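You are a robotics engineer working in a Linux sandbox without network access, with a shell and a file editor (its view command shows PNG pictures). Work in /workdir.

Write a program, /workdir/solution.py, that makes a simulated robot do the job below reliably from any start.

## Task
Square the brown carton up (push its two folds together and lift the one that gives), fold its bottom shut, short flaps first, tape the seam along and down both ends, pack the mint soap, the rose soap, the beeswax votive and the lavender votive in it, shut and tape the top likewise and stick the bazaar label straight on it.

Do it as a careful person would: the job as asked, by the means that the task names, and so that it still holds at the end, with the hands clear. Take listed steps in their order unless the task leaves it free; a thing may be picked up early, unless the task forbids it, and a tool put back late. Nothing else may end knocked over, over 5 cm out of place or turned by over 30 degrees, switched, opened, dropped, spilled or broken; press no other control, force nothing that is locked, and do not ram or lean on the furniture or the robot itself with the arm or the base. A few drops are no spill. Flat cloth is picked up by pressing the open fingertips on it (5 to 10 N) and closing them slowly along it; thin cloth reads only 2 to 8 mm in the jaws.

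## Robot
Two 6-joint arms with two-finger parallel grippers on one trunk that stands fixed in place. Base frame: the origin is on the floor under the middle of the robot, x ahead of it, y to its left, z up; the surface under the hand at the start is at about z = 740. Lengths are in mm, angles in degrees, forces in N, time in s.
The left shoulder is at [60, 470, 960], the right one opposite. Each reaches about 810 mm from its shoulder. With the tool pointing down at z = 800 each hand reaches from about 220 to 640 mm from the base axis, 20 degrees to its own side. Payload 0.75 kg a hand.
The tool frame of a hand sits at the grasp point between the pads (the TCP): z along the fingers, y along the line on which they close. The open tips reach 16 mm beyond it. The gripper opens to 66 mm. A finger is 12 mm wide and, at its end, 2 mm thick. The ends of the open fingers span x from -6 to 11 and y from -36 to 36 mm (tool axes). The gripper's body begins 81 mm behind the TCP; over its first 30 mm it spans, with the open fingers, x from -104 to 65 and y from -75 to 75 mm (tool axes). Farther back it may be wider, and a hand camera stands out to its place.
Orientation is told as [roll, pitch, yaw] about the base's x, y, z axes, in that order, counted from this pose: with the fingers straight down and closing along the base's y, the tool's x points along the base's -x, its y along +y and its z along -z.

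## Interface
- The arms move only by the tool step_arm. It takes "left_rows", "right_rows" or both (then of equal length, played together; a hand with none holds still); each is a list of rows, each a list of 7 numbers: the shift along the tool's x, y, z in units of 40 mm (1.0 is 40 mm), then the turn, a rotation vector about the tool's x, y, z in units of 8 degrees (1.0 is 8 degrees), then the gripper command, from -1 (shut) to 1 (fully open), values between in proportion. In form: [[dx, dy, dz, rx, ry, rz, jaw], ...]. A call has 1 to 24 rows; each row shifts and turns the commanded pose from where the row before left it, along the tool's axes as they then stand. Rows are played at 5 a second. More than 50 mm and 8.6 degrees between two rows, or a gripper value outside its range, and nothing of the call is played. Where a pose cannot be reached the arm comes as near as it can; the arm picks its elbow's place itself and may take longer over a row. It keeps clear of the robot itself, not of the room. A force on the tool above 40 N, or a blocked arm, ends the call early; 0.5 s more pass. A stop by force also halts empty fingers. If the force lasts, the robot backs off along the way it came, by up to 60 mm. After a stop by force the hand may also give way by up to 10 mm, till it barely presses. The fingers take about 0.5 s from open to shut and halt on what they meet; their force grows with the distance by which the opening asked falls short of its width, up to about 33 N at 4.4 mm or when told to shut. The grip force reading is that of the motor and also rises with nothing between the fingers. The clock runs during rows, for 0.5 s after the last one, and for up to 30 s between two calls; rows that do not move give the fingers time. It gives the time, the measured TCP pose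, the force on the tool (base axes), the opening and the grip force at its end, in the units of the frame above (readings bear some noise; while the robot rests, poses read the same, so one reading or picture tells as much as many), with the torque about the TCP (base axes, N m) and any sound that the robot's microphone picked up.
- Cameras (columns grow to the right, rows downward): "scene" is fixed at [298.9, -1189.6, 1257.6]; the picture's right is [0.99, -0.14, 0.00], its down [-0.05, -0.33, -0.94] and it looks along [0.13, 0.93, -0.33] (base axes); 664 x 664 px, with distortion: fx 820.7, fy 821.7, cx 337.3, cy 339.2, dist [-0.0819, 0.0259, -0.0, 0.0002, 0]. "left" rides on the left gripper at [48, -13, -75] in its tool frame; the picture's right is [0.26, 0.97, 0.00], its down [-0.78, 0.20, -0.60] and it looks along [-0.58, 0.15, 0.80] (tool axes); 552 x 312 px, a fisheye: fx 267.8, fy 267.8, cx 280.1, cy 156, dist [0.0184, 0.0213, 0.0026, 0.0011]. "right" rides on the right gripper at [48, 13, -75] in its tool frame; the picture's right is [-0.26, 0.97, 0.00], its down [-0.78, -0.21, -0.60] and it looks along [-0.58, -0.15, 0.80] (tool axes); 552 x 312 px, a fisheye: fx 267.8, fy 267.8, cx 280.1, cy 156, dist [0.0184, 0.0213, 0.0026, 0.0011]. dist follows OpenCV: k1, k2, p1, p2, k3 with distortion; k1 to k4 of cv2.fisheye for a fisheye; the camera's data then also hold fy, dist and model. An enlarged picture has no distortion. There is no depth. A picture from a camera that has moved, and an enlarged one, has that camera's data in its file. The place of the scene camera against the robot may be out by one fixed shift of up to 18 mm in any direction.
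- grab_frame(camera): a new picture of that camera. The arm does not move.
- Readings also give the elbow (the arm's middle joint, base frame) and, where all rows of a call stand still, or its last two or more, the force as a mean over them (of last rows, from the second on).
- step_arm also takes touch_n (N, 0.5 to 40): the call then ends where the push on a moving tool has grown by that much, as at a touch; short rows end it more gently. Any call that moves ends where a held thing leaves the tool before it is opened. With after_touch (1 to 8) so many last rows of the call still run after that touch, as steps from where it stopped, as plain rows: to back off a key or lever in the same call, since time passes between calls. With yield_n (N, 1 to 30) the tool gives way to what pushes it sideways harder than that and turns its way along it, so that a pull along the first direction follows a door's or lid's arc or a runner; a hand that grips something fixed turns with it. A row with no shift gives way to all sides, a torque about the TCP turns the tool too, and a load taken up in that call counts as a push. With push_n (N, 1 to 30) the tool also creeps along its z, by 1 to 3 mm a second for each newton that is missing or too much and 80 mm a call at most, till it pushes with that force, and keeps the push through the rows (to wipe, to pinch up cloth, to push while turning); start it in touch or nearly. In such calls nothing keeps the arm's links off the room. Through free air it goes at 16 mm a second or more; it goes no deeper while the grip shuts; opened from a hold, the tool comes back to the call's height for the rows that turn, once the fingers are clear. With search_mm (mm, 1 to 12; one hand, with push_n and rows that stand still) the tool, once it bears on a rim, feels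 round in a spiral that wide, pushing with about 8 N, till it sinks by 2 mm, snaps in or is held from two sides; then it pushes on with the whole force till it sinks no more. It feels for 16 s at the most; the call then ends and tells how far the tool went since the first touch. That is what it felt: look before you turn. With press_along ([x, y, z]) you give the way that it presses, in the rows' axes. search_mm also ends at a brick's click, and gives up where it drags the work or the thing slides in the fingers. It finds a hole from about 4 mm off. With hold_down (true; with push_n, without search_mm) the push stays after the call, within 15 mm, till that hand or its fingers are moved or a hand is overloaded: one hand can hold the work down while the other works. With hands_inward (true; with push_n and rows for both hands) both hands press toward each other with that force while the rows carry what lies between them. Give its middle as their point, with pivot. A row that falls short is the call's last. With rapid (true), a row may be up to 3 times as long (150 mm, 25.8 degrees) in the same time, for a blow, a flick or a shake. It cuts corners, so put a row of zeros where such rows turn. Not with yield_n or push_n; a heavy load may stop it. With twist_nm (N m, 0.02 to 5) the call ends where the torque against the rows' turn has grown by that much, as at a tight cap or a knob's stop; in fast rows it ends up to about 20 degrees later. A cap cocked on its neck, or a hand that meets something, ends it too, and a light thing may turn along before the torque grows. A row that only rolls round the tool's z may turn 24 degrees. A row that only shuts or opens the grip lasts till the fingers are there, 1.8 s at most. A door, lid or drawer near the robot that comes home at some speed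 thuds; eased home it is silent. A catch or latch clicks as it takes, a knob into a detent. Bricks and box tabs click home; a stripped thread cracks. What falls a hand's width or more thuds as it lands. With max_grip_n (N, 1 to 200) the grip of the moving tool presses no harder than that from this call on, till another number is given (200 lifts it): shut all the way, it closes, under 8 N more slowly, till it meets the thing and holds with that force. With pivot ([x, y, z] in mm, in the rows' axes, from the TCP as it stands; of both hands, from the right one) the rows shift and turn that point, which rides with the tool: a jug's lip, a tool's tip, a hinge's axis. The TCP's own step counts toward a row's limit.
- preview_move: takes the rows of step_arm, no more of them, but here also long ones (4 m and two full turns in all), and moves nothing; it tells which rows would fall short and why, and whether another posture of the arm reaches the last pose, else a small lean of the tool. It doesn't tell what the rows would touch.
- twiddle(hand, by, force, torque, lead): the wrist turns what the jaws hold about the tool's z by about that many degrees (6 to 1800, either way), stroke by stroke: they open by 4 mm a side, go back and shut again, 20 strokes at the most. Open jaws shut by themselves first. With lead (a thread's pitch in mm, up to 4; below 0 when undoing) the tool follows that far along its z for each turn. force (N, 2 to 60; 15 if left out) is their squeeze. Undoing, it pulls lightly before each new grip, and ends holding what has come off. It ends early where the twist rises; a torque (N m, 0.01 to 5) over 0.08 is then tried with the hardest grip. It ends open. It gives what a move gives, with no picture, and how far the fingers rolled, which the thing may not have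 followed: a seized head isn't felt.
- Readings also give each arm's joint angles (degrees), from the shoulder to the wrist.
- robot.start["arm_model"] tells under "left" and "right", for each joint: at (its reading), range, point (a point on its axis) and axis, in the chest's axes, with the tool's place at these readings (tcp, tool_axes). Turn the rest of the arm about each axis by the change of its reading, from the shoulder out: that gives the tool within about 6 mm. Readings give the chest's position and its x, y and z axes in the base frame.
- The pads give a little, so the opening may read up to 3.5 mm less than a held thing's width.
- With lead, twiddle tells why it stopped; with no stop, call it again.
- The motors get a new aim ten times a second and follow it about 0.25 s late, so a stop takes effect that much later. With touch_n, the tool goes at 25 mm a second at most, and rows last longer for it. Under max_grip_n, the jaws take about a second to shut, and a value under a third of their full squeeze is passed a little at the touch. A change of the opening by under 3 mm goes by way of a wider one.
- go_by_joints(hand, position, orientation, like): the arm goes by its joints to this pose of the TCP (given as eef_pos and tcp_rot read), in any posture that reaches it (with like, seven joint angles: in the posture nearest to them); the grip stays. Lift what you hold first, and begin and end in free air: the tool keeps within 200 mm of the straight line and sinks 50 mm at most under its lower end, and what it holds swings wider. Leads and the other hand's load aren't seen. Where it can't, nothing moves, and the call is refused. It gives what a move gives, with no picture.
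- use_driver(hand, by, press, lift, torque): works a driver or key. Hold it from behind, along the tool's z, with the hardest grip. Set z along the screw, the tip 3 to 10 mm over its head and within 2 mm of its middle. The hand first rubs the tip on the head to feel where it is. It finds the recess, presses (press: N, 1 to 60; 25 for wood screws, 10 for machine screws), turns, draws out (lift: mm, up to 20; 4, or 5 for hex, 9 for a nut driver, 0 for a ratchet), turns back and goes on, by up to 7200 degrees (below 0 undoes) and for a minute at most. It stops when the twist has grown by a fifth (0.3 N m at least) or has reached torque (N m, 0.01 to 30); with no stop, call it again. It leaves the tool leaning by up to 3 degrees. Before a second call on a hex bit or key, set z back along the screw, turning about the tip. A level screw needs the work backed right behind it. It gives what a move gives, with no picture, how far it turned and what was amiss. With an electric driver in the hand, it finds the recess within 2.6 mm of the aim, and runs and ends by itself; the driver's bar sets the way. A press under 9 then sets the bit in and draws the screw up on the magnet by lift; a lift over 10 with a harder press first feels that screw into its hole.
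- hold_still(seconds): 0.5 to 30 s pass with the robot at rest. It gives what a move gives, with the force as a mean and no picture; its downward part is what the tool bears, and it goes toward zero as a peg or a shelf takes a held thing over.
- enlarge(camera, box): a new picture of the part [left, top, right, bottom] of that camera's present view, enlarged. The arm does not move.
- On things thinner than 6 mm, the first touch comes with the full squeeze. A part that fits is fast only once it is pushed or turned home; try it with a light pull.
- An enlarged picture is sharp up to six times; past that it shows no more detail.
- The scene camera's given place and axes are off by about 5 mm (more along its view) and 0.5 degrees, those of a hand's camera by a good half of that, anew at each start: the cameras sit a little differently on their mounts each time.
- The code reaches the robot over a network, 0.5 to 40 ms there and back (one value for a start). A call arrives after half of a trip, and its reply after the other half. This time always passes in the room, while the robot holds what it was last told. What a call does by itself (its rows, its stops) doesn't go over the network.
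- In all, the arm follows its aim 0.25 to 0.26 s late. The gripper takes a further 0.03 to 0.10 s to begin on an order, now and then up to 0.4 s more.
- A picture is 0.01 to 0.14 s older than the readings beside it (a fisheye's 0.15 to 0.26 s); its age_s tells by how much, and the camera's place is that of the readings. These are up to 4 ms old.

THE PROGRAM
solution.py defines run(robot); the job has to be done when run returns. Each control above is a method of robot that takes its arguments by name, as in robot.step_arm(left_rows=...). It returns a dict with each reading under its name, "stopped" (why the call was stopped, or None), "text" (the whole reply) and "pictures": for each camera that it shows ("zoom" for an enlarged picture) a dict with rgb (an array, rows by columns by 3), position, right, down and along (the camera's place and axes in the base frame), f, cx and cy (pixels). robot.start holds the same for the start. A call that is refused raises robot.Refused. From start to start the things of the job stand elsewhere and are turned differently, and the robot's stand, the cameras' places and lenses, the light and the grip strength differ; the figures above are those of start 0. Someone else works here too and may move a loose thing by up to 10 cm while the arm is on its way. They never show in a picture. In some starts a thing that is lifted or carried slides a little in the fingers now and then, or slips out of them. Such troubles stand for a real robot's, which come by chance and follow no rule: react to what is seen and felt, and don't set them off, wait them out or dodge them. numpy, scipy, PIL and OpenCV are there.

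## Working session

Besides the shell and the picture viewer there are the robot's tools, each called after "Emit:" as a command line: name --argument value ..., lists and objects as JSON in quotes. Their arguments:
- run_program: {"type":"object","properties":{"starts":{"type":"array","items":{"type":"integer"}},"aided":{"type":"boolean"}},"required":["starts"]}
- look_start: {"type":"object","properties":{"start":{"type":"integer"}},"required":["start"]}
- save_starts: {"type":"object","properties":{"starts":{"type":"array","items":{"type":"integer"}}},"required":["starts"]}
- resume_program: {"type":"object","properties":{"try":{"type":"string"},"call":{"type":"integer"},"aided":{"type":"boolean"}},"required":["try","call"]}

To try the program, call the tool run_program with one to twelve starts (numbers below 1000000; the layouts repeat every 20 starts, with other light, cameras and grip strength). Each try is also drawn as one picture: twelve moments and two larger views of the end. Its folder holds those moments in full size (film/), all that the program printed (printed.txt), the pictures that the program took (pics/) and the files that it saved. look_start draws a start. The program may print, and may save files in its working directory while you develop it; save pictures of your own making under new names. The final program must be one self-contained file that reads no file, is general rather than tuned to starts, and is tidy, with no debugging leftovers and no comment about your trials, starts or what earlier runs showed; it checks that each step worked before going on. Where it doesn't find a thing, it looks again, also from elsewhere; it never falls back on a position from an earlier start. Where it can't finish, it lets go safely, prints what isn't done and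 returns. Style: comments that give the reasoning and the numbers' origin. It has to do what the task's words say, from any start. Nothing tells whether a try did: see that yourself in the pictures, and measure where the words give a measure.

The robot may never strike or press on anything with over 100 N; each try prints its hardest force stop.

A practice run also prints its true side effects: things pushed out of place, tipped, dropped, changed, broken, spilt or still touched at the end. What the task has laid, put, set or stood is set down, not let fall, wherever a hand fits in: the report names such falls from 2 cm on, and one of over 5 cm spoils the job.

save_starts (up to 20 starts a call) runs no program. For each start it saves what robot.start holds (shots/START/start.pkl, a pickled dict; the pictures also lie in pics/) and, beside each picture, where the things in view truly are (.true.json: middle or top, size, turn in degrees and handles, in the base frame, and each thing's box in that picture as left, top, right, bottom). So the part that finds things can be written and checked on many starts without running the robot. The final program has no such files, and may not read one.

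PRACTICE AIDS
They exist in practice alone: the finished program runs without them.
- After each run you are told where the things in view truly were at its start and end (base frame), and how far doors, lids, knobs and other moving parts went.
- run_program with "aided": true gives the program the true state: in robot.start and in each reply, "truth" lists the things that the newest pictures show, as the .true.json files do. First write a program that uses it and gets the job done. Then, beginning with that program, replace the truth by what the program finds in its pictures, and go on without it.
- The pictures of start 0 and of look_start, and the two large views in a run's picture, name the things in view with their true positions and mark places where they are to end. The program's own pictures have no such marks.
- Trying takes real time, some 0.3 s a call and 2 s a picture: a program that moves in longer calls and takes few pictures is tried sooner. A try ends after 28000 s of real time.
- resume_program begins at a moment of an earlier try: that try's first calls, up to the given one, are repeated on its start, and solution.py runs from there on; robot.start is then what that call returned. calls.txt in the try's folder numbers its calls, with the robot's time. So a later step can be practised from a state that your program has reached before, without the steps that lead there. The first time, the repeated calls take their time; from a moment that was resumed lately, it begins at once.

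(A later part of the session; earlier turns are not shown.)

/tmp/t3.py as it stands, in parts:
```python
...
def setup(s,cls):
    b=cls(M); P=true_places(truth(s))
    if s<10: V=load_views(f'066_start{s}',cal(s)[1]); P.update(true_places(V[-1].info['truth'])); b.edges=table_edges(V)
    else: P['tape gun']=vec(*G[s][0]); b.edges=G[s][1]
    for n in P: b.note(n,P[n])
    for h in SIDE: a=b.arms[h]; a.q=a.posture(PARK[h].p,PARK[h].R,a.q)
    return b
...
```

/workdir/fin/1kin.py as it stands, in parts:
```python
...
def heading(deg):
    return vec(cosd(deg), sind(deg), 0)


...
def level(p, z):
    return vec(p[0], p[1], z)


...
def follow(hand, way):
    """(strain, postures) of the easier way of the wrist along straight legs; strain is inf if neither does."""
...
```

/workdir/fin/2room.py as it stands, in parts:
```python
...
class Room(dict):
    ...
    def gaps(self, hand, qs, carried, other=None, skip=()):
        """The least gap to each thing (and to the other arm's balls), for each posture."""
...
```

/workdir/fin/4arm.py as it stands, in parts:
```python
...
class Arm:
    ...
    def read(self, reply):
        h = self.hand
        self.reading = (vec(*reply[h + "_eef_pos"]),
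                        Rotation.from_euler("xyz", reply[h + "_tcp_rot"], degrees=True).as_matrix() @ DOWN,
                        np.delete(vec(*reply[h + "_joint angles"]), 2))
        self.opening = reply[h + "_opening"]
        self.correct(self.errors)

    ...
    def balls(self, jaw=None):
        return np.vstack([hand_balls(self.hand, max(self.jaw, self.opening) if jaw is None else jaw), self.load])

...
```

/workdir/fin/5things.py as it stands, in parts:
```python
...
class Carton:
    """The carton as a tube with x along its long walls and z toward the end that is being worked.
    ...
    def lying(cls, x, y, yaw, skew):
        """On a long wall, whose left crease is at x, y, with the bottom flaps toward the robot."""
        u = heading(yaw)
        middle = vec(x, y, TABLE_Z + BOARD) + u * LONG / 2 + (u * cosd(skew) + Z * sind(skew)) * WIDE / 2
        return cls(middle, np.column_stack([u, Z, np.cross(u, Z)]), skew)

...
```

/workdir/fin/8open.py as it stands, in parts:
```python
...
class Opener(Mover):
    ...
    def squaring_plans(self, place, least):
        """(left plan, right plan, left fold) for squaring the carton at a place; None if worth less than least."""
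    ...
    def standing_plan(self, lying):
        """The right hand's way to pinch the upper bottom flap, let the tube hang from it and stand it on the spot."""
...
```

```bash
cd /workdir; cat fl.py; echo ------; cat gunx.py; echo ------; cat tp.py
```

```text
def flapinfo(b,name):
    t=b.truth['brown carton '+name]; H=np.array(t['pivot'],float); a=unit(t['axis'])
    o=unit(np.cross(Z,a)); return H,o,t['now']
def on(H,o,a,r,off=0): return H+r*(Z*cosd(a)-o*sind(a))+off*(o*cosd(a)+Z*sind(a))
def flaps_room(b,end='bottom'):
    b.look()
    for n in [n for n in b.room if 'carton' in n]: del b.room[n]
    for s in ('left','right','front','back'):
        n=f'{s} {end} flap'
        if 'brown carton '+n not in b.truth: continue
        H,o,a=flapinfo(b,n); w=LONG if s in('front','back') else WIDE; R=turn(Z,azimuth(o))@turn(Y,-a)
        b.room['carton '+n]=Box(H+R@vec(0,0,37.5),R,vec(1.7,w/2,37.5))
        b.room['carton wall '+s]=block(vec(H[0],H[1],(H[2]+740)/2),azimuth(o),(3.4,w,H[2]-740))
def report(hand,plan):
    R=plan[2][0][1]; log(hand,'worth/gap',np.array(plan[:2]),'q',plan[3],'az %.0f lean %.0f'%(azimuth(R[:,2]),math.degrees(math.acos(min(1,-R[2,2])))))
def bend(b,hand,name,top=45,M=None,r=45,end='bottom'):
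    flaps_room(b,end); H,o,a0=flapinfo(b,name); az=azimuth(o); arm=b.arms[hand]; log(name,H,az,a0); e=np.cross(Z,o)
    def way(roll,beta,s):
        def P(a,rr=r):
            R=aim(az,a,roll)@turn(Y,beta); return tcp(on(H,o,a,rr)+e*s,R),R
        return [P(a0,110),P(a0)]+[P(a) for a in np.linspace(a0,top,6)[1:]]
    plan=pick(b,hand,[(way(ro,be,s),-abs(be)/10-abs(s)/10) for ro in (90,-90) for be in (0,-15,15,-30,30,-45,45) for s in (0,-25,25)],skip=('carton '+name,),other=b.other(hand))
    report(hand,plan); _,_,W,q=plan
    b.go(hand,*W[0],jaw=50,like=q); b.move(hand,W[1],speed=80)
    b.move(hand,(None,None,0),(None,),(None,)); b.show('pinch',[hand]); b.snap('pinch',M,200); b.carton()
    b.move(hand,*W[2:],speed=60,spin=20); b.show('bent',[hand]); b.snap('bent',M,200); b.carton()
    b.move(hand,(None,None,30),(None,),(arm.p+(Z*cosd(top)-o*sind(top))*45,)); b.look(); b.carton('set')
def press(b,hand,name,deep,M,r=55,end='bottom'):
    flaps_room(b,end); H,o,a0=flapinfo(b,name); arm=b.arms[hand]
    def way(R):
        return [(tcp(on(H,o,a0,r,15),R)+Z*40,R),(tcp(on(H,o,a0,r,15),R),R)]+[(tcp(on(H,o,a,r,3),R),R) for a in np.linspace(a0,max(deep),5)]
    plan=pick(b,hand,[(way(aim(az,le,ro)),-le/10) for az in range(0,360,30) for le in (5,15,25,35) for ro in (0,90,-90,180)],skip=('carton '+name,),other=b.other(hand))
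    report(hand,plan); _,_,W,q=plan; R=W[0][1]
    P=lambda a,off=3: (tcp(on(H,o,a,r,off),R),R)
    b.go(hand,*W[0],jaw=0,like=q); b.move(hand,W[1])
    for d in deep:
        b.move(hand,*[P(a) for a in np.linspace(a0,d,8)],speed=70); b.show('deep',[hand]); b.snap('deep',M,200); b.carton(d)
        a0=max(a0,d-50)
        b.move(hand,*[P(a,6) for a in np.linspace(d,a0,4)],(P(a0,6)[0]+Z*30,),speed=70); b.look(); b.carton('set')
    b.move(hand,(vec(*arm.p[:2],H[2]+70),))
def fork(b,hand,name,tau=40,last=100,M=None,r=48,end='bottom'):
    flaps_room(b,end); H,o,a0=flapinfo(b,name); az=azimuth(o); arm=b.arms[hand]; log(name,H,az,a0); e=np.cross(Z,o)
    def way(roll,beta,s,tend):
        def P(a,t,rr=r,jaw=0):
            R=aim(az,t,roll)@turn(Y,beta); n=o*cosd(t)+Z*sind(t)
            return tcp(on(H,o,a,rr,1.7)-n*max(jaw,3.4)/2+e*s,R),R,jaw
        W=[P(a0,a0,110),P(a0,a0)]+[P(a,a) for a in np.linspace(a0,tau,4)[1:]]
        for k in np.linspace(0,1,9)[1:]:
            a=tau+(last-tau)*k; t=tau+(tend-tau)*k
            W.append(P(a,t,jaw=3+(75-r)*sind(min(a-t,90))+8*k**3))
        return W
    ways={(ro,be,s,te):way(ro,be,s,te) for ro in (90,-90) for be in (0,-10,10,-20,20) for s in (0,-15,15) for te in (10,25)}
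    plan=pick(b,hand,[([w[:2] for w in W],-abs(k[1])/10-abs(k[2])/10-k[3]/20) for k,W in ways.items()],skip=('carton '+name,'carton wall')+tuple('carton '+n for n in ('left','right') if name[0] in 'fb'),other=b.other(hand))
    report(hand,plan); _,_,W,q=plan; key,W=next((k,V) for k,V in ways.items() if V[0][0] is W[0][0]); log(key)
    b.go(hand,*W[0][:2],jaw=50,like=q); b.move(hand,W[1][:2],speed=80)
    b.move(hand,(None,None,0),(None,),(None,)); b.show('pinch',[hand])
    b.move(hand,*W[2:5],speed=60,spin=25); b.look(); b.carton('bent')
    b.move(hand,*W[5:9],speed=60,spin=30); b.carton('mid')
    b.move(hand,*W[9:],speed=60,spin=30); b.show('down',[hand]); b.snap('down',M,200); b.carton('down')
    b.move(hand,(arm.p+Z*30+o*3,),(arm.p+Z*60+o*10,),(arm.p+Z*100+o*10,),speed=80); b.look(); b.carton('set')
def squeeze(b,hand,name,M,gaps=(40,28),end='bottom'):
    flaps_room(b,end); H,o,a0=flapinfo(b,name); az=azimuth(o); arm=b.arms[hand]; e=np.cross(Z,o)
    def way(roll,beta,s,t):
        R=aim(az,t,roll)@turn(Y,beta); P=lambda x,z:(tcp(H-o*x+Z*z+e*s,R),R)
        return [P(15,75),P(15,30),P(20,0),P(20,-20),P(17,-30),P(12,-40)]
    plan=pick(b,hand,[(way(ro,be,s,t),-abs(be)/10-abs(s)/10) for ro in (90,-90) for be in (0,-10,10,-20,20) for s in (0,-15,15) for t in (0,)],jaw=66,skip=('carton '+name,'carton wall'),other=b.other(hand))
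    report(hand,plan); _,_,W,q=plan
    b.go(hand,*W[0],jaw=66,like=q); b.move(hand,*W[1:4],speed=70); b.look(); b.carton()
    for w,g in zip(W[4:],gaps):
        b.move(hand,(*w,g),(None,),(None,),speed=70); b.show('sq',[hand]); b.look(); b.carton()
    b.move(hand,(*W[3],66),W[0],speed=70); b.look(); b.carton('set')
def pin(b,hand,name,tau=30,last=100,M=None,r=61,G=10,end='bottom'):
    flaps_room(b,end); H,o,a0=flapinfo(b,name); az=azimuth(o); arm=b.arms[hand]; log(name,H,az,a0); e=np.cross(Z,o)
    def way(roll,beta,s,tend):
        def P(a,t,rr=r):
            R=aim(az,t,roll)@turn(Y,beta); n=o*cosd(t)+Z*sind(t); g=(75-r)*sind(min(a-t,90))
            return tcp(on(H,o,a,rr)-n*g/2+e*s,R),R
        W=[P(a0,a0,110),P(a0,a0)]+[P(a,a) for a in np.linspace(a0,tau,4)[1:]]
        return W+[P(tau+(last-tau)*k,tau+(tend-tau)*k) for k in np.linspace(0,1,9)[1:]]
    ways={(ro,be,s,te):way(ro,be,s,te) for ro in (90,-90) for be in (0,-10,10,-20,20) for s in (0,-15,15) for te in (10,25)}
    plan=pick(b,hand,[(W,-abs(k[1])/10-abs(k[2])/10-k[3]/20) for k,W in ways.items()],skip=('carton '+name,'carton wall')+tuple('carton '+n for n in ('left','right') if name[0] in 'fb'),other=b.other(hand))
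    report(hand,plan); _,_,W,q=plan; log(next(k for k,V in ways.items() if V is W))
    b.go(hand,*W[0],jaw=50,like=q); b.move(hand,W[1],speed=80)
    b.move(hand,(None,None,0),*[(None,)]*5,max_grip_n=G); b.show('pinch',[hand])
    b.move(hand,*W[2:5],speed=60,spin=25); b.look(); b.carton('bent')
    b.move(hand,*W[5:9],speed=60,spin=30); b.carton('mid')
    b.move(hand,*W[9:],speed=60,spin=30); b.show('down',[hand]); b.snap('down',M,200); b.carton('down')
    b.move(hand,(None,None,40),(None,),(None,),(arm.p+Z*30-o*10,),(arm.p+Z*60,),(arm.p+Z*90,),speed=80,max_grip_n=200); b.look(); b.carton('set')
def lean_of(R): return math.degrees(math.acos(min(1,-R[2,2])))
def longs(b,M,r=55,end='bottom',top=93):
    flaps_room(b,end); F={n:flapinfo(b,f'{n} {end} flap') for n in('front','back')}
    names=sorted(F,key=lambda n:-F[n][1][1]); P={}
    for hand,n in zip(('left','right'),names):
        H,o,a0=F[n]
        tips=[on(H,o,a0,r,30)+Z*30,on(H,o,a0,r,20)]+[on(H,o,a,r,1.7+5*sind(a)) for a in np.linspace(a0,top,7)]
        ways=[([(tcp(t,R),R) for t in tips],-abs(d)/10-abs(le-45)/10) for d in (-40,-20,0,20,40) for le in (35,45,55,65) for ro in (0,90,-90) for R in [aim(azimuth(-o)+d,le,ro)]]
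        plan=pick(b,hand,ways,skip=('carton',)); report(hand,plan); P[hand]=plan[2]
        b.go(hand,*plan[2][0],jaw=0,like=plan[3])
    for i,j in ((1,2),(2,5),(5,9)):
        b.move_both(P['left'][i:j],P['right'][i:j],speed=60); b.snap('f',M,200); b.carton()
    b.show()
    b.move_both(*[P[h][7:4:-1]+[(P[h][5][0]+Z*40,)] for h in SIDE],speed=60); b.snap('up',M,200); b.carton('set')
def seam(b,end='bottom'):
    flaps_room(b,end); f,k=(flapinfo(b,f'{n} {end} flap') for n in('front','back'))
    return (f[0]+k[0])/2+Z*2, wrap(azimuth(f[1])+90-150,180)+150
def hold(b,M,s=40,end='bottom',deep=5):
    C,m=seam(b,end); T=C+heading(m)*s
    ways=[([(tcp(T+Z*z,R),R) for z in (85,50,0)],-abs(d)/3-le/10) for d in (0,-10,-20,-30,-40) for le in (40,50,55,60,65) for R in [aim(m+180+d,le,0)]]
    plan=pick(b,'left',ways,jaw=66,skip=('carton front','carton back')); report('left',plan); W=plan[2]
    b.go('left',*W[0],jaw=66,like=plan[3]); b.move('left',W[1],speed=80); b.snap('h0',M,200); b.snap('h0',cam='left')
    b.move('left',W[2],(W[2][0]-Z*deep,),speed=50); b.snap('hold',M,200); b.carton('hold'); b.show('',['left'])
def rows_of(W,jaw=0,mm=12):
    out=[]
    for a,c in zip(W,W[1:]):
        n=max(1,math.ceil(np.linalg.norm(c[0]-a[0])/mm),math.ceil(np.linalg.norm(rotvec(a[1].T@c[1]))/6))
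        out+=[Row(a[0]+(c[0]-a[0])*k/n,blend(a[1],c[1],k/n),jaw,a[2]+(c[2]-a[2])*k/n) for k in range(1,n+1)]
    return out
def shut_longs(b,M,r=55,end='bottom'):
    C,m=seam(b,end); F={n:flapinfo(b,f'{n} {end} flap') for n in('front','back')}; e=heading(m)
    names=sorted(F,key=lambda n:-F[n][1][1]); P={}; O=np.zeros(3)
    for hand,n,s in zip(('left','right'),names,(60,25)):
        H,o,a0=F[n]; H=H+e*s
        f=lambda a,rr=r:-(o*cosd(a)+Z*sind(a))*11*(.425*a+6*min(1,a/10))/rr
        tips=[(on(H,o,0,r,30)+Z*30,O),(on(H,o,0,r,20),O),(on(H,o,0,r,1.7),O)]+[(on(H,o,a,r,1.7+5*sind(a)),f(a)) for a in (15,30,45)]
        if hand=='left': tips+=[(on(H,o,a,r,1.7+5*sind(a)),f(a)) for a in (50,55,60)]+[(H-o*72+Z*24,-Z*6),(H-o*92+Z*14,-Z*6),(H-o*92+Z*6,-Z*10)]
        else: tips+=[(on(H,o,a,r,1.7+5*sind(a)),f(a)) for a in (60,75,90)]+[(on(H,o,90,r,6),f(90)*1.3)]*3
        ways=[([(tcp(t,R),R) for t,_ in tips],-abs(d)/10-abs(le-(65 if hand=='left' else 40))/5) for d in (-20,0,20,40) for le in ((60,65,70) if hand=='left' else (30,40,50)) for ro in ((180,) if hand=='left' else (0,)) for R in [aim(azimuth(-o)+d,le,ro)]]
        plan=pick(b,hand,ways,skip=('carton f','carton b')); report(hand,plan); P[hand]=[(*w,t[1]) for w,t in zip(plan[2],tips)]
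        b.go(hand,*plan[2][0],jaw=0,like=plan[3])
    for i,j in ((0,5),(5,8),(8,11)):
        rows={h:[] for h in SIDE}
        for k in range(i,j):
            part={h:rows_of(P[h][k:k+2]) for h in SIDE}; n=max(map(len,part.values()))
            for h in SIDE: rows[h]+=part[h]+part[h][-1:]*(n-len(part[h]))
        b.play(rows); b.snap('f',M,200); b.carton(); b.show()
    b.left.push=-Z*18; b.move('left',(None,),(None,))
    b.right.push=O; b.move('right',(None,),(b.right.p+Z*60,),speed=60); b.snap('held',M,200); b.snap('held',cam='left'); b.carton('held'); b.show()
def squeeze(b,hand,name,M,r=43,end='bottom'):
    flaps_room(b,end); H,o,a0=flapinfo(b,name); az=azimuth(o); arm=b.arms[hand]; e=np.cross(Z,o)
    def way(roll,beta,s):
        R=aim(az,0,roll)@turn(Y,beta)
        def P(x,z,jaw): return (tcp(H-o*(x-jaw/2)+Z*z+e*s,R),R,jaw)
        W=[P(r*sind(a0)-3,80,66),P(r*sind(a0)-3,r*cosd(a0)+12,66)]
        W+=[P(r*sind(a),r*cosd(a)+2,66) for a in np.linspace(a0,110,5)]
        return W+[P(33,-28,45),P(21,-37,26),P(9,-40,10)]
    ways={(ro,be,s):way(ro,be,s) for ro in (90,-90) for be in (0,-10,10) for s in (0,-12,12)}
    plan=pick(b,hand,[([w[:2] for w in W],-abs(k[1])/10-abs(k[2])/10) for k,W in ways.items()],jaw=66,skip=('carton '+name,'carton wall'),other=b.other(hand))
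    report(hand,plan); _,_,W,q=plan; key,W=next((k,V) for k,V in ways.items() if V[0][0] is W[0][0]); log(key)
    b.go(hand,*W[0][:2],jaw=66,like=q); b.move(hand,*W[1:7],speed=70); b.show('sq',[hand]); b.look(); b.carton()
    b.move(hand,*W[7:],(None,),(None,),speed=70); b.show('sq',[hand]); b.look(); b.carton()
    b.move(hand,W[8],W[7],W[6],W[5],(W[0][0]+Z*10,),speed=70); b.look(); b.carton('set')
def both(b,P,i,j):
    rows={h:[] for h in P}
    for k in range(i,j):
        part={h:rows_of(P[h][k:k+2]) for h in P}; n=max(map(len,part.values()))
        for h in P: rows[h]+=[part[h][min(len(part[h])-1,math.ceil((t+1)*len(part[h])/n)-1)] for t in range(n)]
    return b.play(rows)
def shut_longs(b,M,end='bottom'):
    C,m=seam(b,end); F={n:flapinfo(b,f'{n} {end} flap') for n in('front','back')}; e=heading(m); O=np.zeros(3); L,Rr=b.left,b.right
    nl,nr=sorted(F,key=lambda n:-F[n][1][1])
    def tipsof(n,s,*T):
        H,o,_=flapinfo(b,f'{n} {end} flap'); return [(H+e*s-o*x+Z*z,-o*fx-Z*fz) for x,z,fx,fz in T]
    plough=((-70,58,0,0),(-58,58,0,0),(-2,64,2,0),(30,62,3,0),(70,56,5,2),(110,46,4,4),(108,25,2,6),(106,8,1,12),(106,6,0,18))
    back=tipsof(nl,25,(-70,58,0,0),(-55,-15,0,0),(-5,-15,0,0),(-5,-15,2.5,0),(-5,-15,3.5,0),(-5,-15,2.5,0),(-5,-15,0,0),(-5,-15,0,0))
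    plan=pick(b,'left',[([(tcp(t,R),R) for t,_ in back+tipsof(nl,62,*plough)],-abs(d)/10-abs(le-68)/5) for d in (0,20,30,40,50) for le in (60,65,70) for R in [aim(azimuth(-F[nl][1])+d,le,180)]],skip=('carton',)); report('left',plan)
    RL=plan[2][0][1]; P={'left':[(tcp(t,RL),RL,f) for t,f in back]}; b.go('left',*P['left'][0][:2],jaw=0,like=plan[3])
    tips=tipsof(nr,15,(-60,90,0,0),(-50,56,0,0),(-2,60,2,0),(22,58,4,0),(66,48,5,3),(66,25,3,6),(58,5,0,11),(58,3,0,18))
    plan=pick(b,'right',[([(tcp(t,R),R) for t,_ in tips],-abs(d)/10-abs(le-40)/3) for d in (-20,0,20,40) for le in (35,40,45,50) for R in [aim(azimuth(-F[nr][1])+d,le,0)]],skip=('carton f','carton b'),other=b.other('left')); report('right',plan)
    P['right']=[(*w,t[1]) for w,t in zip(plan[2],tips)]; b.go('right',*plan[2][0],jaw=0,like=plan[3])
    for i,j in ((0,4),(4,7)): both(b,P,i,j); b.snap('r',M,200); b.carton(); b.show()
    P=[P['left'][-1],P['left'][1]]+[(tcp(t,RL),RL,f) for t,f in tipsof(nl,62,*plough)]
    for i,j in ((0,7),(6,8),(7,11)): b.play({'left':rows_of(P[i:j])}); b.snap('l',M,200); b.carton(); b.show('',['left'])
    Rr.push=O; b.move('right',(None,),(Rr.p+Z*60,),speed=60); b.snap('held',M,200); b.snap('held',cam='left'); b.carton('held')
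------
GUN=dict(beta=53,roll=180)
def gun_axes(m,phi):
    f=math.radians(phi); a=-Z*math.cos(f)+m*math.sin(f); c=-Z*math.sin(f)-m*math.cos(f)
    return np.column_stack([a,c,np.cross(a,c)])
GRIP=vec(-48,-17.3,-5); ROLLER=vec(141.5,-50.5,0)
def gun_tcp(P,m,phi):
    G=gun_axes(m,phi); return P+G@(GRIP-ROLLER), G@aim(0,GUN['beta'],180)
def take_gun(b,G,yaw,beta=42):
    Rr=b.right; A=turn(Z,yaw); p=G+A@GRIP; R=aim(yaw,beta,180)
    W=[(p-R[:,2]*70+Z*30,R),(p-R[:,2]*50,R),(p,R),(p+Z*60,R)]; strain,q=best_posture('right',W); log('grasp',strain,q)
    b.go('right',*W[0],jaw=50,like=q); b.move('right',W[1],speed=80); b.settle('right'); b.snap('g',cam='right'); b.move('right',W[2],speed=80)
    b.move('right',(None,None,0),(None,),(None,),(None,),max_grip_n=200); b.show('grip',['right']); b.snap('g',cam='right'); guninfo(b)
    b.move('right',W[3],speed=80); b.snap('g',cam='right'); guninfo(b)
GUN_BALLS=[(36,9,0,58),(135,-45,0,32),(95,-25,0,32),(-140,-17,0,20),(-100,-17,0,20)]
def gun_load():
    A=aim(0,GUN['beta'],180); return np.array([[*(A.T@(vec(*g[:3])-GRIP)),g[3]] for g in GUN_BALLS])
def guninfo(b,tag=''):
    t=b.truth['red tape gun']; Rr=b.right
    log(f'[{b.n}] gun',tag,t['centre'],t['yaw'],t['tilt'],'red tape gun' in b.fresh,'in tool',Rr.axes.T@(np.array(t['centre'])-Rr.at),Rr.axes.T@(np.array(t['handles'][0])-Rr.at) if t['handles'] else '',[ (n,x) for n,x in b.truth.items() if 'tape' in n and n!='red tape gun' and n in b.fresh])
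------
O3=np.zeros(3)
def gplay(b,C,e,W,mm=10,**k):
    """W: (s,z,phi,push along e,push down)"""
    Rr=b.right; P=[(Rr.p,Rr.R,Rr.push)]+[(*gun_tcp(C+e*w[0]+Z*w[1],e,w[2]),e*w[3]-Z*w[4]) for w in W]
    return b.play({'right':rows_of(P,0,mm)},**k)
def roller(b):
    Rr=b.right; return Rr.at+Rr.axes@aim(0,GUN['beta'],180).T@(ROLLER-GRIP)
def tape_test(b):
    Rr=b.right; Rr.bias+=vec(0,-.35,-.2,0,0,0); Rr.restart(*Rr.neutral())
    C,m=seam(b); e=heading(m); log(C,m); M=C+Z*10
    G=lambda *W,**k: gplay(b,C,e,W,**k)
    def tell(tag): d=roller(b)-C; log(f'[{b.n}]',tag,vec(d@e,d@np.cross(Z,e),d[2]),'o',Rr.opening)
    def see(tag,s,half=75,z=-20): tell(tag); b.snap(tag,M+e*s+Z*z,half)
    L=b.left; L.restart(*L.neutral()); L.lead[:]=0; L.push=-Z*18; L.sent=L.commands([Row(L.p,L.R,0)])[0]['sent']
    G((-145,-45,15,0,0)); b.settle('right'); tell('near')
    G((-124,-45,15,0,0),(-124,-45,15,7,0),(-124,-45,15,7.1,0)); tell('press')
    G((-124,-10,12,7,0),mm=6); tell('up'); s0=(roller(b)-C)@e
    for z in range(-6,22,3):
        G((-124,z,10,7,0))
        if (roller(b)-C)@e>s0+15: break
    s=(roller(b)-C)@e
    G((s,z,8,1,0),(s+6,5,5,1,4),(s+8,5,5,1,4),mm=5); tell('on')
    G((-50,5,-8,1,4),(0,5,-15,1,4)); tell('top')
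    o=heading(m-90); p0=L.p.copy()
    def at(oo,s): p=tcp(C+o*oo+e*s,L.R); p[2]=p0[2]; return p
    log('left tip',(tip(L)-C)@o,(tip(L)-C)@e,tip(L)[2]-C[2])
    b.play({'left':rows_of([(p0,L.R,L.push),(p0,L.R,O3),(p0+Z*25,L.R,O3),(at(65,35)+Z*25,L.R,O3)])}); L.resync()
    G((50,5,-35,1,3),(100,6,-60,1,2)); p=at(15,35)
    b.play({'left':rows_of([(L.p,L.R,O3),(p+Z*20,L.R,O3),(p,L.R,O3),(p,L.R,-Z*7),(p,L.R,-Z*13),(p,L.R,-Z*13)])}); b.show('side',['left'])
    tell('end')
    z0=roller(b)[2]
    for s in range(112,150,4):
        G((s,6,-60,1,2))
        if roller(b)[2]<z0-5: break
    G((s,-3,-60,-2,0),(124,-5,-60,-6,0),mm=3); G((124,-20,-60,-6,0),mm=3); G((124,-48,-60,-6,0),mm=6); tell('down')
    G((150,-48,-60,0,0),mm=6); tell('away'); G((160,30,-52,0,0),mm=10); tell('up'); G((140,60,-40,0,0)); tell('up')
    L.push=O3; b.move('left',(None,),(L.p+Z*60,),(L.p+Z*100+Y*120,)); b.carton()
    b.room['carton']=block(C*vec(1,1,0)+Z*830,m,(230,160,180)); Rr.load=gun_load(); Rr.resync()
    put_gun(b,vec(504,-451,769),10)
    b.go('left',C+e*220-Z*20,aim(-50,65,180),jaw=66); b.snap('l',cam='left'); b.snap('s',C,300)
def put_gun(b,G,yaw):
    Rr=b.right; A=turn(Z,yaw); p=G+A@GRIP; R=aim(yaw,GUN['beta'],180)
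    W=[(p+Z*50,R),(p,R),(p-R[:,2]*60+Z*10,R),(p-R[:,2]*70+Z*70,R)]; strain,q=best_posture('right',W); log('put',strain,q)
    b.go('right',*W[0],like=q); b.settle('right'); b.snap('g',G,220); guninfo(b)
    b.move('right',(p+Z*15,),speed=60); b.feel({'right':-Z},40,step=3,lag=3); b.snap('g',G,220); guninfo(b)
    b.move('right',(None,None,50),(None,),(None,)); Rr.load=np.zeros((0,4)); Rr.bias-=vec(0,-.35,-.2,0,0,0)
    b.move('right',(Rr.p+Z*6,),*W[2:],speed=80); b.snap('g',G,220); guninfo(b)
```

```bash
cd /workdir; cat fp.py; echo -----; cat pk.py; echo -----; cat lb.py; echo ----; cat exp.py; cat src/room.py | sed -n 1,80p | grep -n "class Carton" -A40
```

```text
def swung(d,z,roll):
    """tool axes: rolled about the clamp axis d, then swung to point along z"""
    R=aim(azimuth(d),90,roll); ax=np.cross(d,z); a=math.degrees(math.asin(min(1,np.linalg.norm(ax))))
    return turn(ax,a)@R if a>1e-3 else R
def flip(b,C,m,goal,gm,F=10,h=832,jaw=0):
    L,Rr=b.left,b.right; O=np.zeros(3); A=vec(415,-170,945); AZ=95
    b.room['carton']=block(vec(*C[:2],830),m,(226,156,180))
    def pose(hand,c,az,roll,lean,toward,gap=0,f=F):
        d=-heading(az)*SIDE[hand]; z=aim(toward,lean)[:,2]; R=swung(d,z,roll)
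        return tcp(c-d*(113+gap),R),R,d*f
    def way(hand,r0,sense):
        s=SIDE[hand]; LE=72 if s>0 else 60; r1=r0+180*sense*s; t0=(m+180 if s>0 else 100); t1=(gm+180 if s>0 else 100); tm=AZ+180*(s>0)
        c0=vec(*C[:2],h); c1=vec(*goal,740+918-h+1)
        W=[pose(hand,c0+Z*60,m,r0,LE,t0,35,0),pose(hand,c0,m,r0,LE,t0,25,0),pose(hand,c0,m,r0,LE,t0,0,0),pose(hand,c0,m,r0,LE,t0),pose(hand,c0+Z*50,m,r0,LE,t0),pose(hand,A,AZ,r0,90,tm)]
        W+=[pose(hand,A,AZ,r0+(r1-r0)*k/6,90,tm) for k in range(1,7)]
        return W+[pose(hand,c1+Z*50,gm,r1,LE,t1),pose(hand,c1,gm,r1,LE,t1),pose(hand,c1,gm,r1,LE,t1,0,0),pose(hand,c1,gm,r1,LE,t1,25,0),pose(hand,c1+Z*80,gm,r1,LE,t1,35,0)]
    best=None
    for sense in (1,-1):
        plan={}
        for hand in SIDE:
            ways={r0:way(hand,r0,sense) for r0 in range(-180,180,30)}
            w=pick(b,hand,[([x[:2] for x in W],0) for W in ways.values()],skip=('carton',),enough=40)
            if w[2] is None: break
            r0=next(k for k,W in ways.items() if W[0][0] is w[2][0][0]); plan[hand]=(w[0],ways[r0],w[3]); log(sense,hand,r0,np.array(w[:2]),w[3])
        else:
            if best is None or sum(p[0] for p in plan.values())>sum(p[0] for p in best.values()): best=plan
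    P={h_:best[h_][1] for h_ in SIDE}
    for hand in SIDE: b.go(hand,*P[hand][0][:2],jaw=jaw,like=best[hand][2])
    b.settle(*SIDE)
    for i,j in ((0,3),(3,4),(4,5),(5,8),(8,11),(11,12),(12,13),(13,16)):
        both(b,P,i,j); b.snap('f',A-Z*50,250); b.carton(); log(L.at-L.p,Rr.at-Rr.p)
-----
def upright(b):
    b.look(); b.world(); T=b.truth
    f,k=(flapinfo(b,f'{n} top flap') for n in('front','back')); C=(f[0]+k[0])/2; m=wrap(azimuth(f[1])+90-135,180)+135
    c=Carton(C,m,C[2])
    for n in ('front','back','left','right'):
        H,o,a=flapinfo(b,n+' top flap'); c.folds[round(wrap(azimuth(o)-m)/90)%4]=a
    for n in [n for n in b.room if 'carton' in n]: del b.room[n]
    b.room.update(c.boxes()); log('carton',c.p,round(m),c.rim,c.folds); return c
def spread(b,top=-54,r=55):
    c=upright(b); e=c.out(0); P={}; O=np.zeros(3); best=None
    for s in (70,55,40):
        plan={}
        for hand,k in (('left',3),('right',1)):
            o=c.out(k); H=c.hinge(k)+e*s
            f=lambda a:(o*cosd(a)+Z*sind(a))*11*(-.425*a+6*min(1,-a/10))/r
            T=[(H+Z*110-o*22,O),(H+Z*r-o*22,O),(H+Z*r-o*6,O)]+[(on(H,o,a,r,-4),f(a)) for a in np.linspace(0,top,5)[1:]]
            T+=[(T[4][0],O),(T[4][0]+Z*70-o*10,O)]
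            ways={}
            for az in range(0,360,15):
                for le in (10,25,40,50):
                    for ro in (0,90,-90,180):
                        R=aim(az,le,ro)
                        if R[:,2]@o>-.12: ways[az,le,ro]=[(tcp(t,R),R,p) for t,p in T]
            other=None if hand=='left' else plan['other']
            w=pick(b,hand,[([x[:2] for x in W],0) for W in ways.values()],skip=(f'carton flap {k}',),enough=15,other=other)
            key=next(k_ for k_,W in ways.items() if W[0][0] is w[2][0][0]); log(s,hand,key,np.array(w[:2]),w[3]); plan[hand]=(w[0],ways[key],w[3])
            if hand=='left': pts,rad=arm_balls('left',follow('left',w[2][1:2],w[3]),b.left.balls(0)); plan['other']=(pts[0],rad)
        if best is None or plan['left'][0]+plan['right'][0]>best['left'][0]+best['right'][0]: best=plan
    P={h:best[h][1] for h in SIDE}
    for h in SIDE: b.go(h,*P[h][0][:2],jaw=0,like=best[h][2])
    b.settle(*SIDE)
    for i,j in ((0,2),(2,6),(6,8)): both(b,P,i,j); b.snap('sp',c.p+Z*860,220); b.carton()
GOODS=('mint soap','rose soap','beeswax votive','lavender votive')
def grips(name,p,yaw,leans):
    azs=(yaw+90,yaw-90) if 'soap' in name else range(-180,180,10)
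    return [(vec(p[0],p[1],TABLE_Z+(24 if 'soap' in name else 30)),aim(az,le,0),az,le) for az in azs for le in leans]
def fetch(b,hand,name,leans,like=None):
    b.look(); b.world(); t=b.truth[name]; b.room.pop(name); arm=b.arms[hand]
    G=grips(name,t['centre'],t['yaw'],leans); ways=[([(p+Z*70,R),(p,R)],-abs(le-28)/3) for p,R,az,le in G]
    w=pick(b,hand,ways,jaw=66,skip=('table',),other=b.other(hand))
    if w[2] is None or w[1]<-4: b.world(); return None
    g=next(g for g,W in zip(G,ways) if W[0] is w[2]); log(name,hand,g[2:],np.array(w[:2]))
    b.go(hand,*w[2][0],jaw=66,like=w[3]); b.settle(hand); b.move(hand,w[2][1],speed=80)
    b.move(hand,(None,None,0),(None,),(None,),max_grip_n=20); b.move(hand,w[2][0],speed=100); log('opening',arm.opening)
    arm.load=np.array([[*(g[1].T@vec(0,0,-10)),32]]); return g
def lay(b,hand,W,q,width):
    arm=b.arms[hand]; b.go(hand,*W[0],like=q); b.settle(hand); b.move(hand,(W[1][0]+Z*10,),speed=70); b.feel({hand:-Z},24,step=3,lag=2)
    b.move(hand,(None,None,width+9),(None,),(None,)); arm.load=np.zeros((0,4)); b.move(hand,W[0],speed=80)
def pack(b):
    slots={'mint soap':(-36,30,12),'rose soap':(36,30,12),'beeswax votive':(-30,-43,25),'lavender votive':(30,-43,25)}
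    b.go('left',vec(300,250,1000),aim(-40,30,0)); b.go('right',vec(300,-420,1000),aim(20,30,0))
    for name,(s,u,yaw) in slots.items():
        c=upright(b); g=fetch(b,'right',name,(25,30))
        if g is None:
            g=fetch(b,'left',name,(15,25,35,45)); ways=[]
            for x in (360,390,420):
                for y in (-20,10,40):
                    for az in ((-120,-100,60,80) if 'soap' in name else (-60,)):
                        p=vec(x,y,g[0][2]); R=aim(az,g[3],0); R2=aim(az%180,28,0)
                        m2=pick(b,'right',[([(p+Z*70,R2),(p,R2)],0)],jaw=66,skip=('table',))[0]
                        ways.append(([(p+Z*70,R),(p,R)],m2))
            w=pick(b,'left',ways,jaw=60,skip=('table',)); log('relay',w[2][1][0],np.array(w[:2])); lay(b,'left',w[2],w[3],48)
            b.go('left',vec(300,250,1000),aim(-40,30,0)); g=fetch(b,'right',name,(25,30))
        c=upright(b); p=c.p+c.out(0)*s+c.out(3)*u+Z*(g[0][2]+5); ways=[]
        for dy in (-10,0,10):
            R=aim(c.yaw-90*np.sign(u)+(yaw+dy)*np.sign(s*u),g[3],0); ways.append(([(p+Z*175,R),(p,R)],-abs(dy)/5))
        b.right.load=b.right.load*vec(1,1,1,0); w=pick(b,'right',ways,jaw=56,skip=('table',)); log('slot',np.array(w[:2]),w[3]); b.right.load[:,3]=32
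        lay(b,'right',w[2],w[3],48); b.snap('in',cam='right'); t=b.truth[name]; d=np.array(t['centre'])-c.p; log(name,'at',d@c.out(0),d@c.out(3),d[2],t['tilt'])
def pack1(b,name,s,u,yaw):
    c=upright(b); g=fetch(b,'right',name,(25,30))
    if g is None:
        for hand in SIDE:
            g=fetch(b,hand,name,(15,25,35,40,45,50,55))
            if g: break
        ways=[]
        for x in (360,390,420):
            for y in (-20,10,40):
                for az in ((-120,-100,60,80) if 'soap' in name else (-60,-40,60,80)):
                    p=vec(x,y,g[0][2]); R=aim(az,g[3],0); R2=aim(az%180 if 'soap' in name else 60,28,0)
                    m2=pick(b,'right',[([(p+Z*70,R2),(p,R2)],0)],jaw=66,skip=('table',))[0]
                    ways.append(([(p+Z*70,R),(p,R)],m2))
        w=pick(b,hand,ways,jaw=60,skip=('table',)); log('relay',w[2][1][0],np.array(w[:2])); lay(b,hand,w[2],w[3],48)
        b.go('left',vec(300,250,1000),aim(-40,30,0)); g=fetch(b,'right',name,(25,30))
    c=upright(b); p=c.p+c.out(0)*s+c.out(3)*u+Z*(g[0][2]+5); ways=[]
    for dy in (-10,0,10):
        R=aim(c.yaw-90*np.sign(u)+(yaw+dy)*np.sign(s*u),g[3],0); ways.append(([(p+Z*175,R),(p,R)],-abs(dy)/5))
    b.right.load=b.right.load*vec(1,1,1,0); w=pick(b,'right',ways,jaw=56,skip=('table',)); log('slot',np.array(w[:2]),w[3]); b.right.load[:,3]=32
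    lay(b,'right',w[2],w[3],48); t=b.truth[name]; d=np.array(t['centre'])-c.p; log(name,'at',d@c.out(0),d@c.out(3),d[2],t['tilt'])
-----
def labinfo(b,tag=''):
    t=b.truth['bazaar label']; L=b.left; log(f'[{b.n}] label',tag,{k:t[k] for k in ('centre','size','yaw','tilt','foot_top_z')},'bazaar label' in b.fresh,'in tool',L.axes.T@(np.array(t['centre'])-L.at),'o',L.opening)
def label_test(b,end='bottom'):
    b.look(); b.world(); L,Rr=b.left,b.right; C,m=seam(b,end); e=heading(m)
    for n in [n for n in b.room if 'carton' in n]: del b.room[n]
    b.room['carton']=block(vec(*C[:2],(C[2]+740)/2),m,(226,156,C[2]-740))
    t=b.truth['bazaar label']; az=t['yaw']+90; P=np.array(t['centre'],float); d=heading(az); E=P-d*57; LE=70
    def way(roll):
        R=aim(az,LE,roll); R2=aim(m+180,LE,roll); z=R[:,2]
        return [(tcp(E-d*50+Z*40,R),R),(tcp(E-d*15,R),R),(tcp(E+d*16,R),R),(tcp(E+d*6+Z*15,R),R),(tcp(E-d*20+Z*60,R),R),(tcp(E-d*60+Z*130,R),R),(tcp(C+e*41+Z*60,R2),R2),(tcp(C+e*41+Z*10,R2),R2)]
    w=pick(b,'left',[(way(r),0) for r in (90,-90)],jaw=30,skip=('bazaar','label')); report('left',w); W=w[2]
    b.go('left',*W[0],jaw=36,like=w[3]); b.settle('left'); b.snap('a',cam='left'); b.move('left',W[1],W[2],speed=60); b.snap('b',cam='left'); b.snap('b',E,120)
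    b.move('left',(None,None,0),(None,),(None,),(None,),max_grip_n=200); b.snap('c',E,120); labinfo(b)
    for k in (3,4,5):
        b.move('left',W[k],speed=40); b.snap('d',W[k][0]+d*40,150); labinfo(b); b.show('',['left'])
    b.snap('d',cam='left')
    b.go('left',*W[6]); b.settle('left'); b.snap('e',C,170); b.snap('e',cam='left'); labinfo(b)
    log(C,m)
def label_test2(b,end='bottom'):
    L,Rr=b.left,b.right; b.look(); b.world(); C,m=vec(450,-168,919),131.3; e=heading(m); b.room.pop('bazaar label',None)
    b.room['carton']=block(vec(*C[:2],(C[2]+740)/2),m,(226,156,C[2]-740)); b.room['gun']=block((515,-462,769),6,(307,125,58))
    b.go('right',vec(330,-470,1150),aim(0,60,0),jaw=0); b.snap('a',C,150); labinfo(b); R=L.R
    b.move('left',(tcp(C+e*48+Z*35,R),),speed=40); b.snap('b',C,150); labinfo(b)
    b.move('left',(tcp(C+e*54+Z*12,R),),speed=40); b.snap('c',C,150); labinfo(b)
    b.move('left',(None,None,16),(None,),(None,)); b.snap('open',C,150); labinfo(b); b.snap('o',cam='left')
    b.move('left',(L.p+e*12,),speed=30); b.snap('back',C,150); labinfo(b)
    b.move('left',(L.p+e*25+Z*5,),speed=30); b.snap('back',C,150); labinfo(b)
    b.move('left',(L.p+e*40+Z*40,),speed=50); b.snap('back',C,150); labinfo(b)
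    b.go('left',C+e*120+Z*90,aim(m+180,50,180),jaw=66); b.snap('l',cam='left'); labinfo(b)
----
def run(robot):
    b=Dev(robot); b.survey(); log(b.n,b.t,b.edges,b.places); b.save('survey')
```

```bash
cd /workdir; cat > /tmp/t4.py <<'E'
exec(open('/tmp/t3.py').read().split("if __name__")[0])
for s in map(int,sys.argv[1:]):
    b=setup(s,Opener); here=b.places['flat carton']; t0=time.time()
    lf=level(here,0)-heading(here[2])*185
    p=b.standing_plan(Carton.lying(*lf[:2],here[2],70))
    print(s,here,b.spot, 'stand', p and (round(p.gap),round(p.worth),round(follow('right',p.way)[0],2)), p and {n:round(g.min()) for n,g in b.room.gaps('right',p.qs,b.right.balls(50),None,('flat',)).items() if g.min()<20})
    pl=b.squaring_plans(here,-100)
    if pl:
        for p in pl[:2]: print('    ',p.hand,round(p.gap),round(p.worth),round(follow(p.hand,p.way)[0],2),{n:round(g.min()) for n,g in b.room.gaps(p.hand,p.qs,b.arms[p.hand].balls(0),None,('flat',)).items() if g.min()<15})
    print('   ',round(time.time()-t0,1))
E
python3 /tmp/t4.py 0 1 2 3 4 5 6 7 8 9 13 15 19
```

```text
0 [ 463.1 -178.6  -97. ] [ 400. -195.    0.] stand (18, 11, np.float64(0.11)) {'stand': 18}
     left 2 -2 0.0 {'table': -2, 'rose soap': 2, 'label': 11}
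     right 19 9 0.0 {'table': 4}
    0.4
1 [ 372.1 -221.6  -97. ] [ 400. -195.    0.] stand (0, -6, np.float64(0.11)) {'stand': 0}
     left 13 4 0.0 {'table': -2, 'beeswax votive': 7, 'lavender votive': -8, 'mint soap': 9, 'label': 14}
     right 17 4 0.0 {'table': 4}
    0.5
2 [ 463.4 -211.1 -109. ] [ 400. -195.    0.] stand (32, 11, np.float64(0.11)) {}
     left 12 1 0.0 {'table': -3, 'beeswax votive': -19}
     right 19 4 0.0 {'table': 4}
    0.3
3 [ 490.1 -291.8  -56. ] [ 400. -195.    0.] stand (30, 7, np.float64(0.0)) {}
     left 13 6 0.0 {'table': -2}
     right -12 -43 0.0 {'table': 4, 'far side': 11, 'tape gun': -12}
    0.5
4 [ 434.3 -254.9  -81. ] [ 427.5 -195.     0. ] stand (-3, -28, np.float64(0.49)) {'stand': -3}
     left 13 3 0.0 {'table': -2, 'mint soap': -14}
     right 8 0 0.0 {'table': 4, 'tape gun': 8}
    0.7
5 [ 427.3 -244.   -91. ] [ 400. -195.    0.] stand (0, -6, np.float64(0.11)) {'stand': 0}
     left 13 4 0.0 {'table': -2, 'beeswax votive': -8}
     right 15 2 0.0 {'table': 4, 'tape gun': 15}
    0.5
6 [ 460. -275.  -90.] [ 400. -195.    0.] stand (18, 7, np.float64(0.0)) {'stand': 18}
     left 13 4 0.0 {'table': -2, 'mint soap': 1}
     right 19 4 0.0 {'table': 4}
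    0.5
7 [ 438.4 -212.6  -78. ] [ 400. -195.    0.] stand (0, -6, np.float64(0.11)) {'stand': 0}
     left 8 -8 0.65 {'table': -2, 'mint soap': 8}
     right 13 7 0.0 {'table': 4, 'tape gun': 13}
    1.2
8 [ 486.3 -193.   -65. ] [ 400. -195.    0.] stand (32, 10, np.float64(0.0)) {}
     left 13 -6 0.36 {'table': -2, 'beeswax votive': -2}
     right 5 -6 0.0 {'table': 4, 'far side': 11, 'tape gun': 5}
    0.6
9 [ 349.1 -317.1  -87. ] [ 400. -195.    0.] stand (0, -6, np.float64(0.11)) {'stand': 0}
     left 13 3 0.0 {'table': -2, 'lavender votive': -15, 'mint soap': -4}
     right 10 4 0.0 {'table': 4, 'tape gun': 10}
    0.5
13 [ 460. -125.  -90.] [ 400. -195.    0.] stand (11, 7, np.float64(0.11)) {'stand': 11}
     left 11 9 0.0 {'table': -2, 'beeswax votive': 14, 'mint soap': 11}
     right 18 8 0.0 {'table': 3}
    0.5
15 [ 463.8 -312.1  -34. ] [ 400. -195.    0.] stand (63, 12, np.float64(0.11)) {}
    0.5
19 [ 500.4 -295.6 -105. ] [ 400. -195.    0.] stand (32, 11, np.float64(0.11)) {}
    0.8
```

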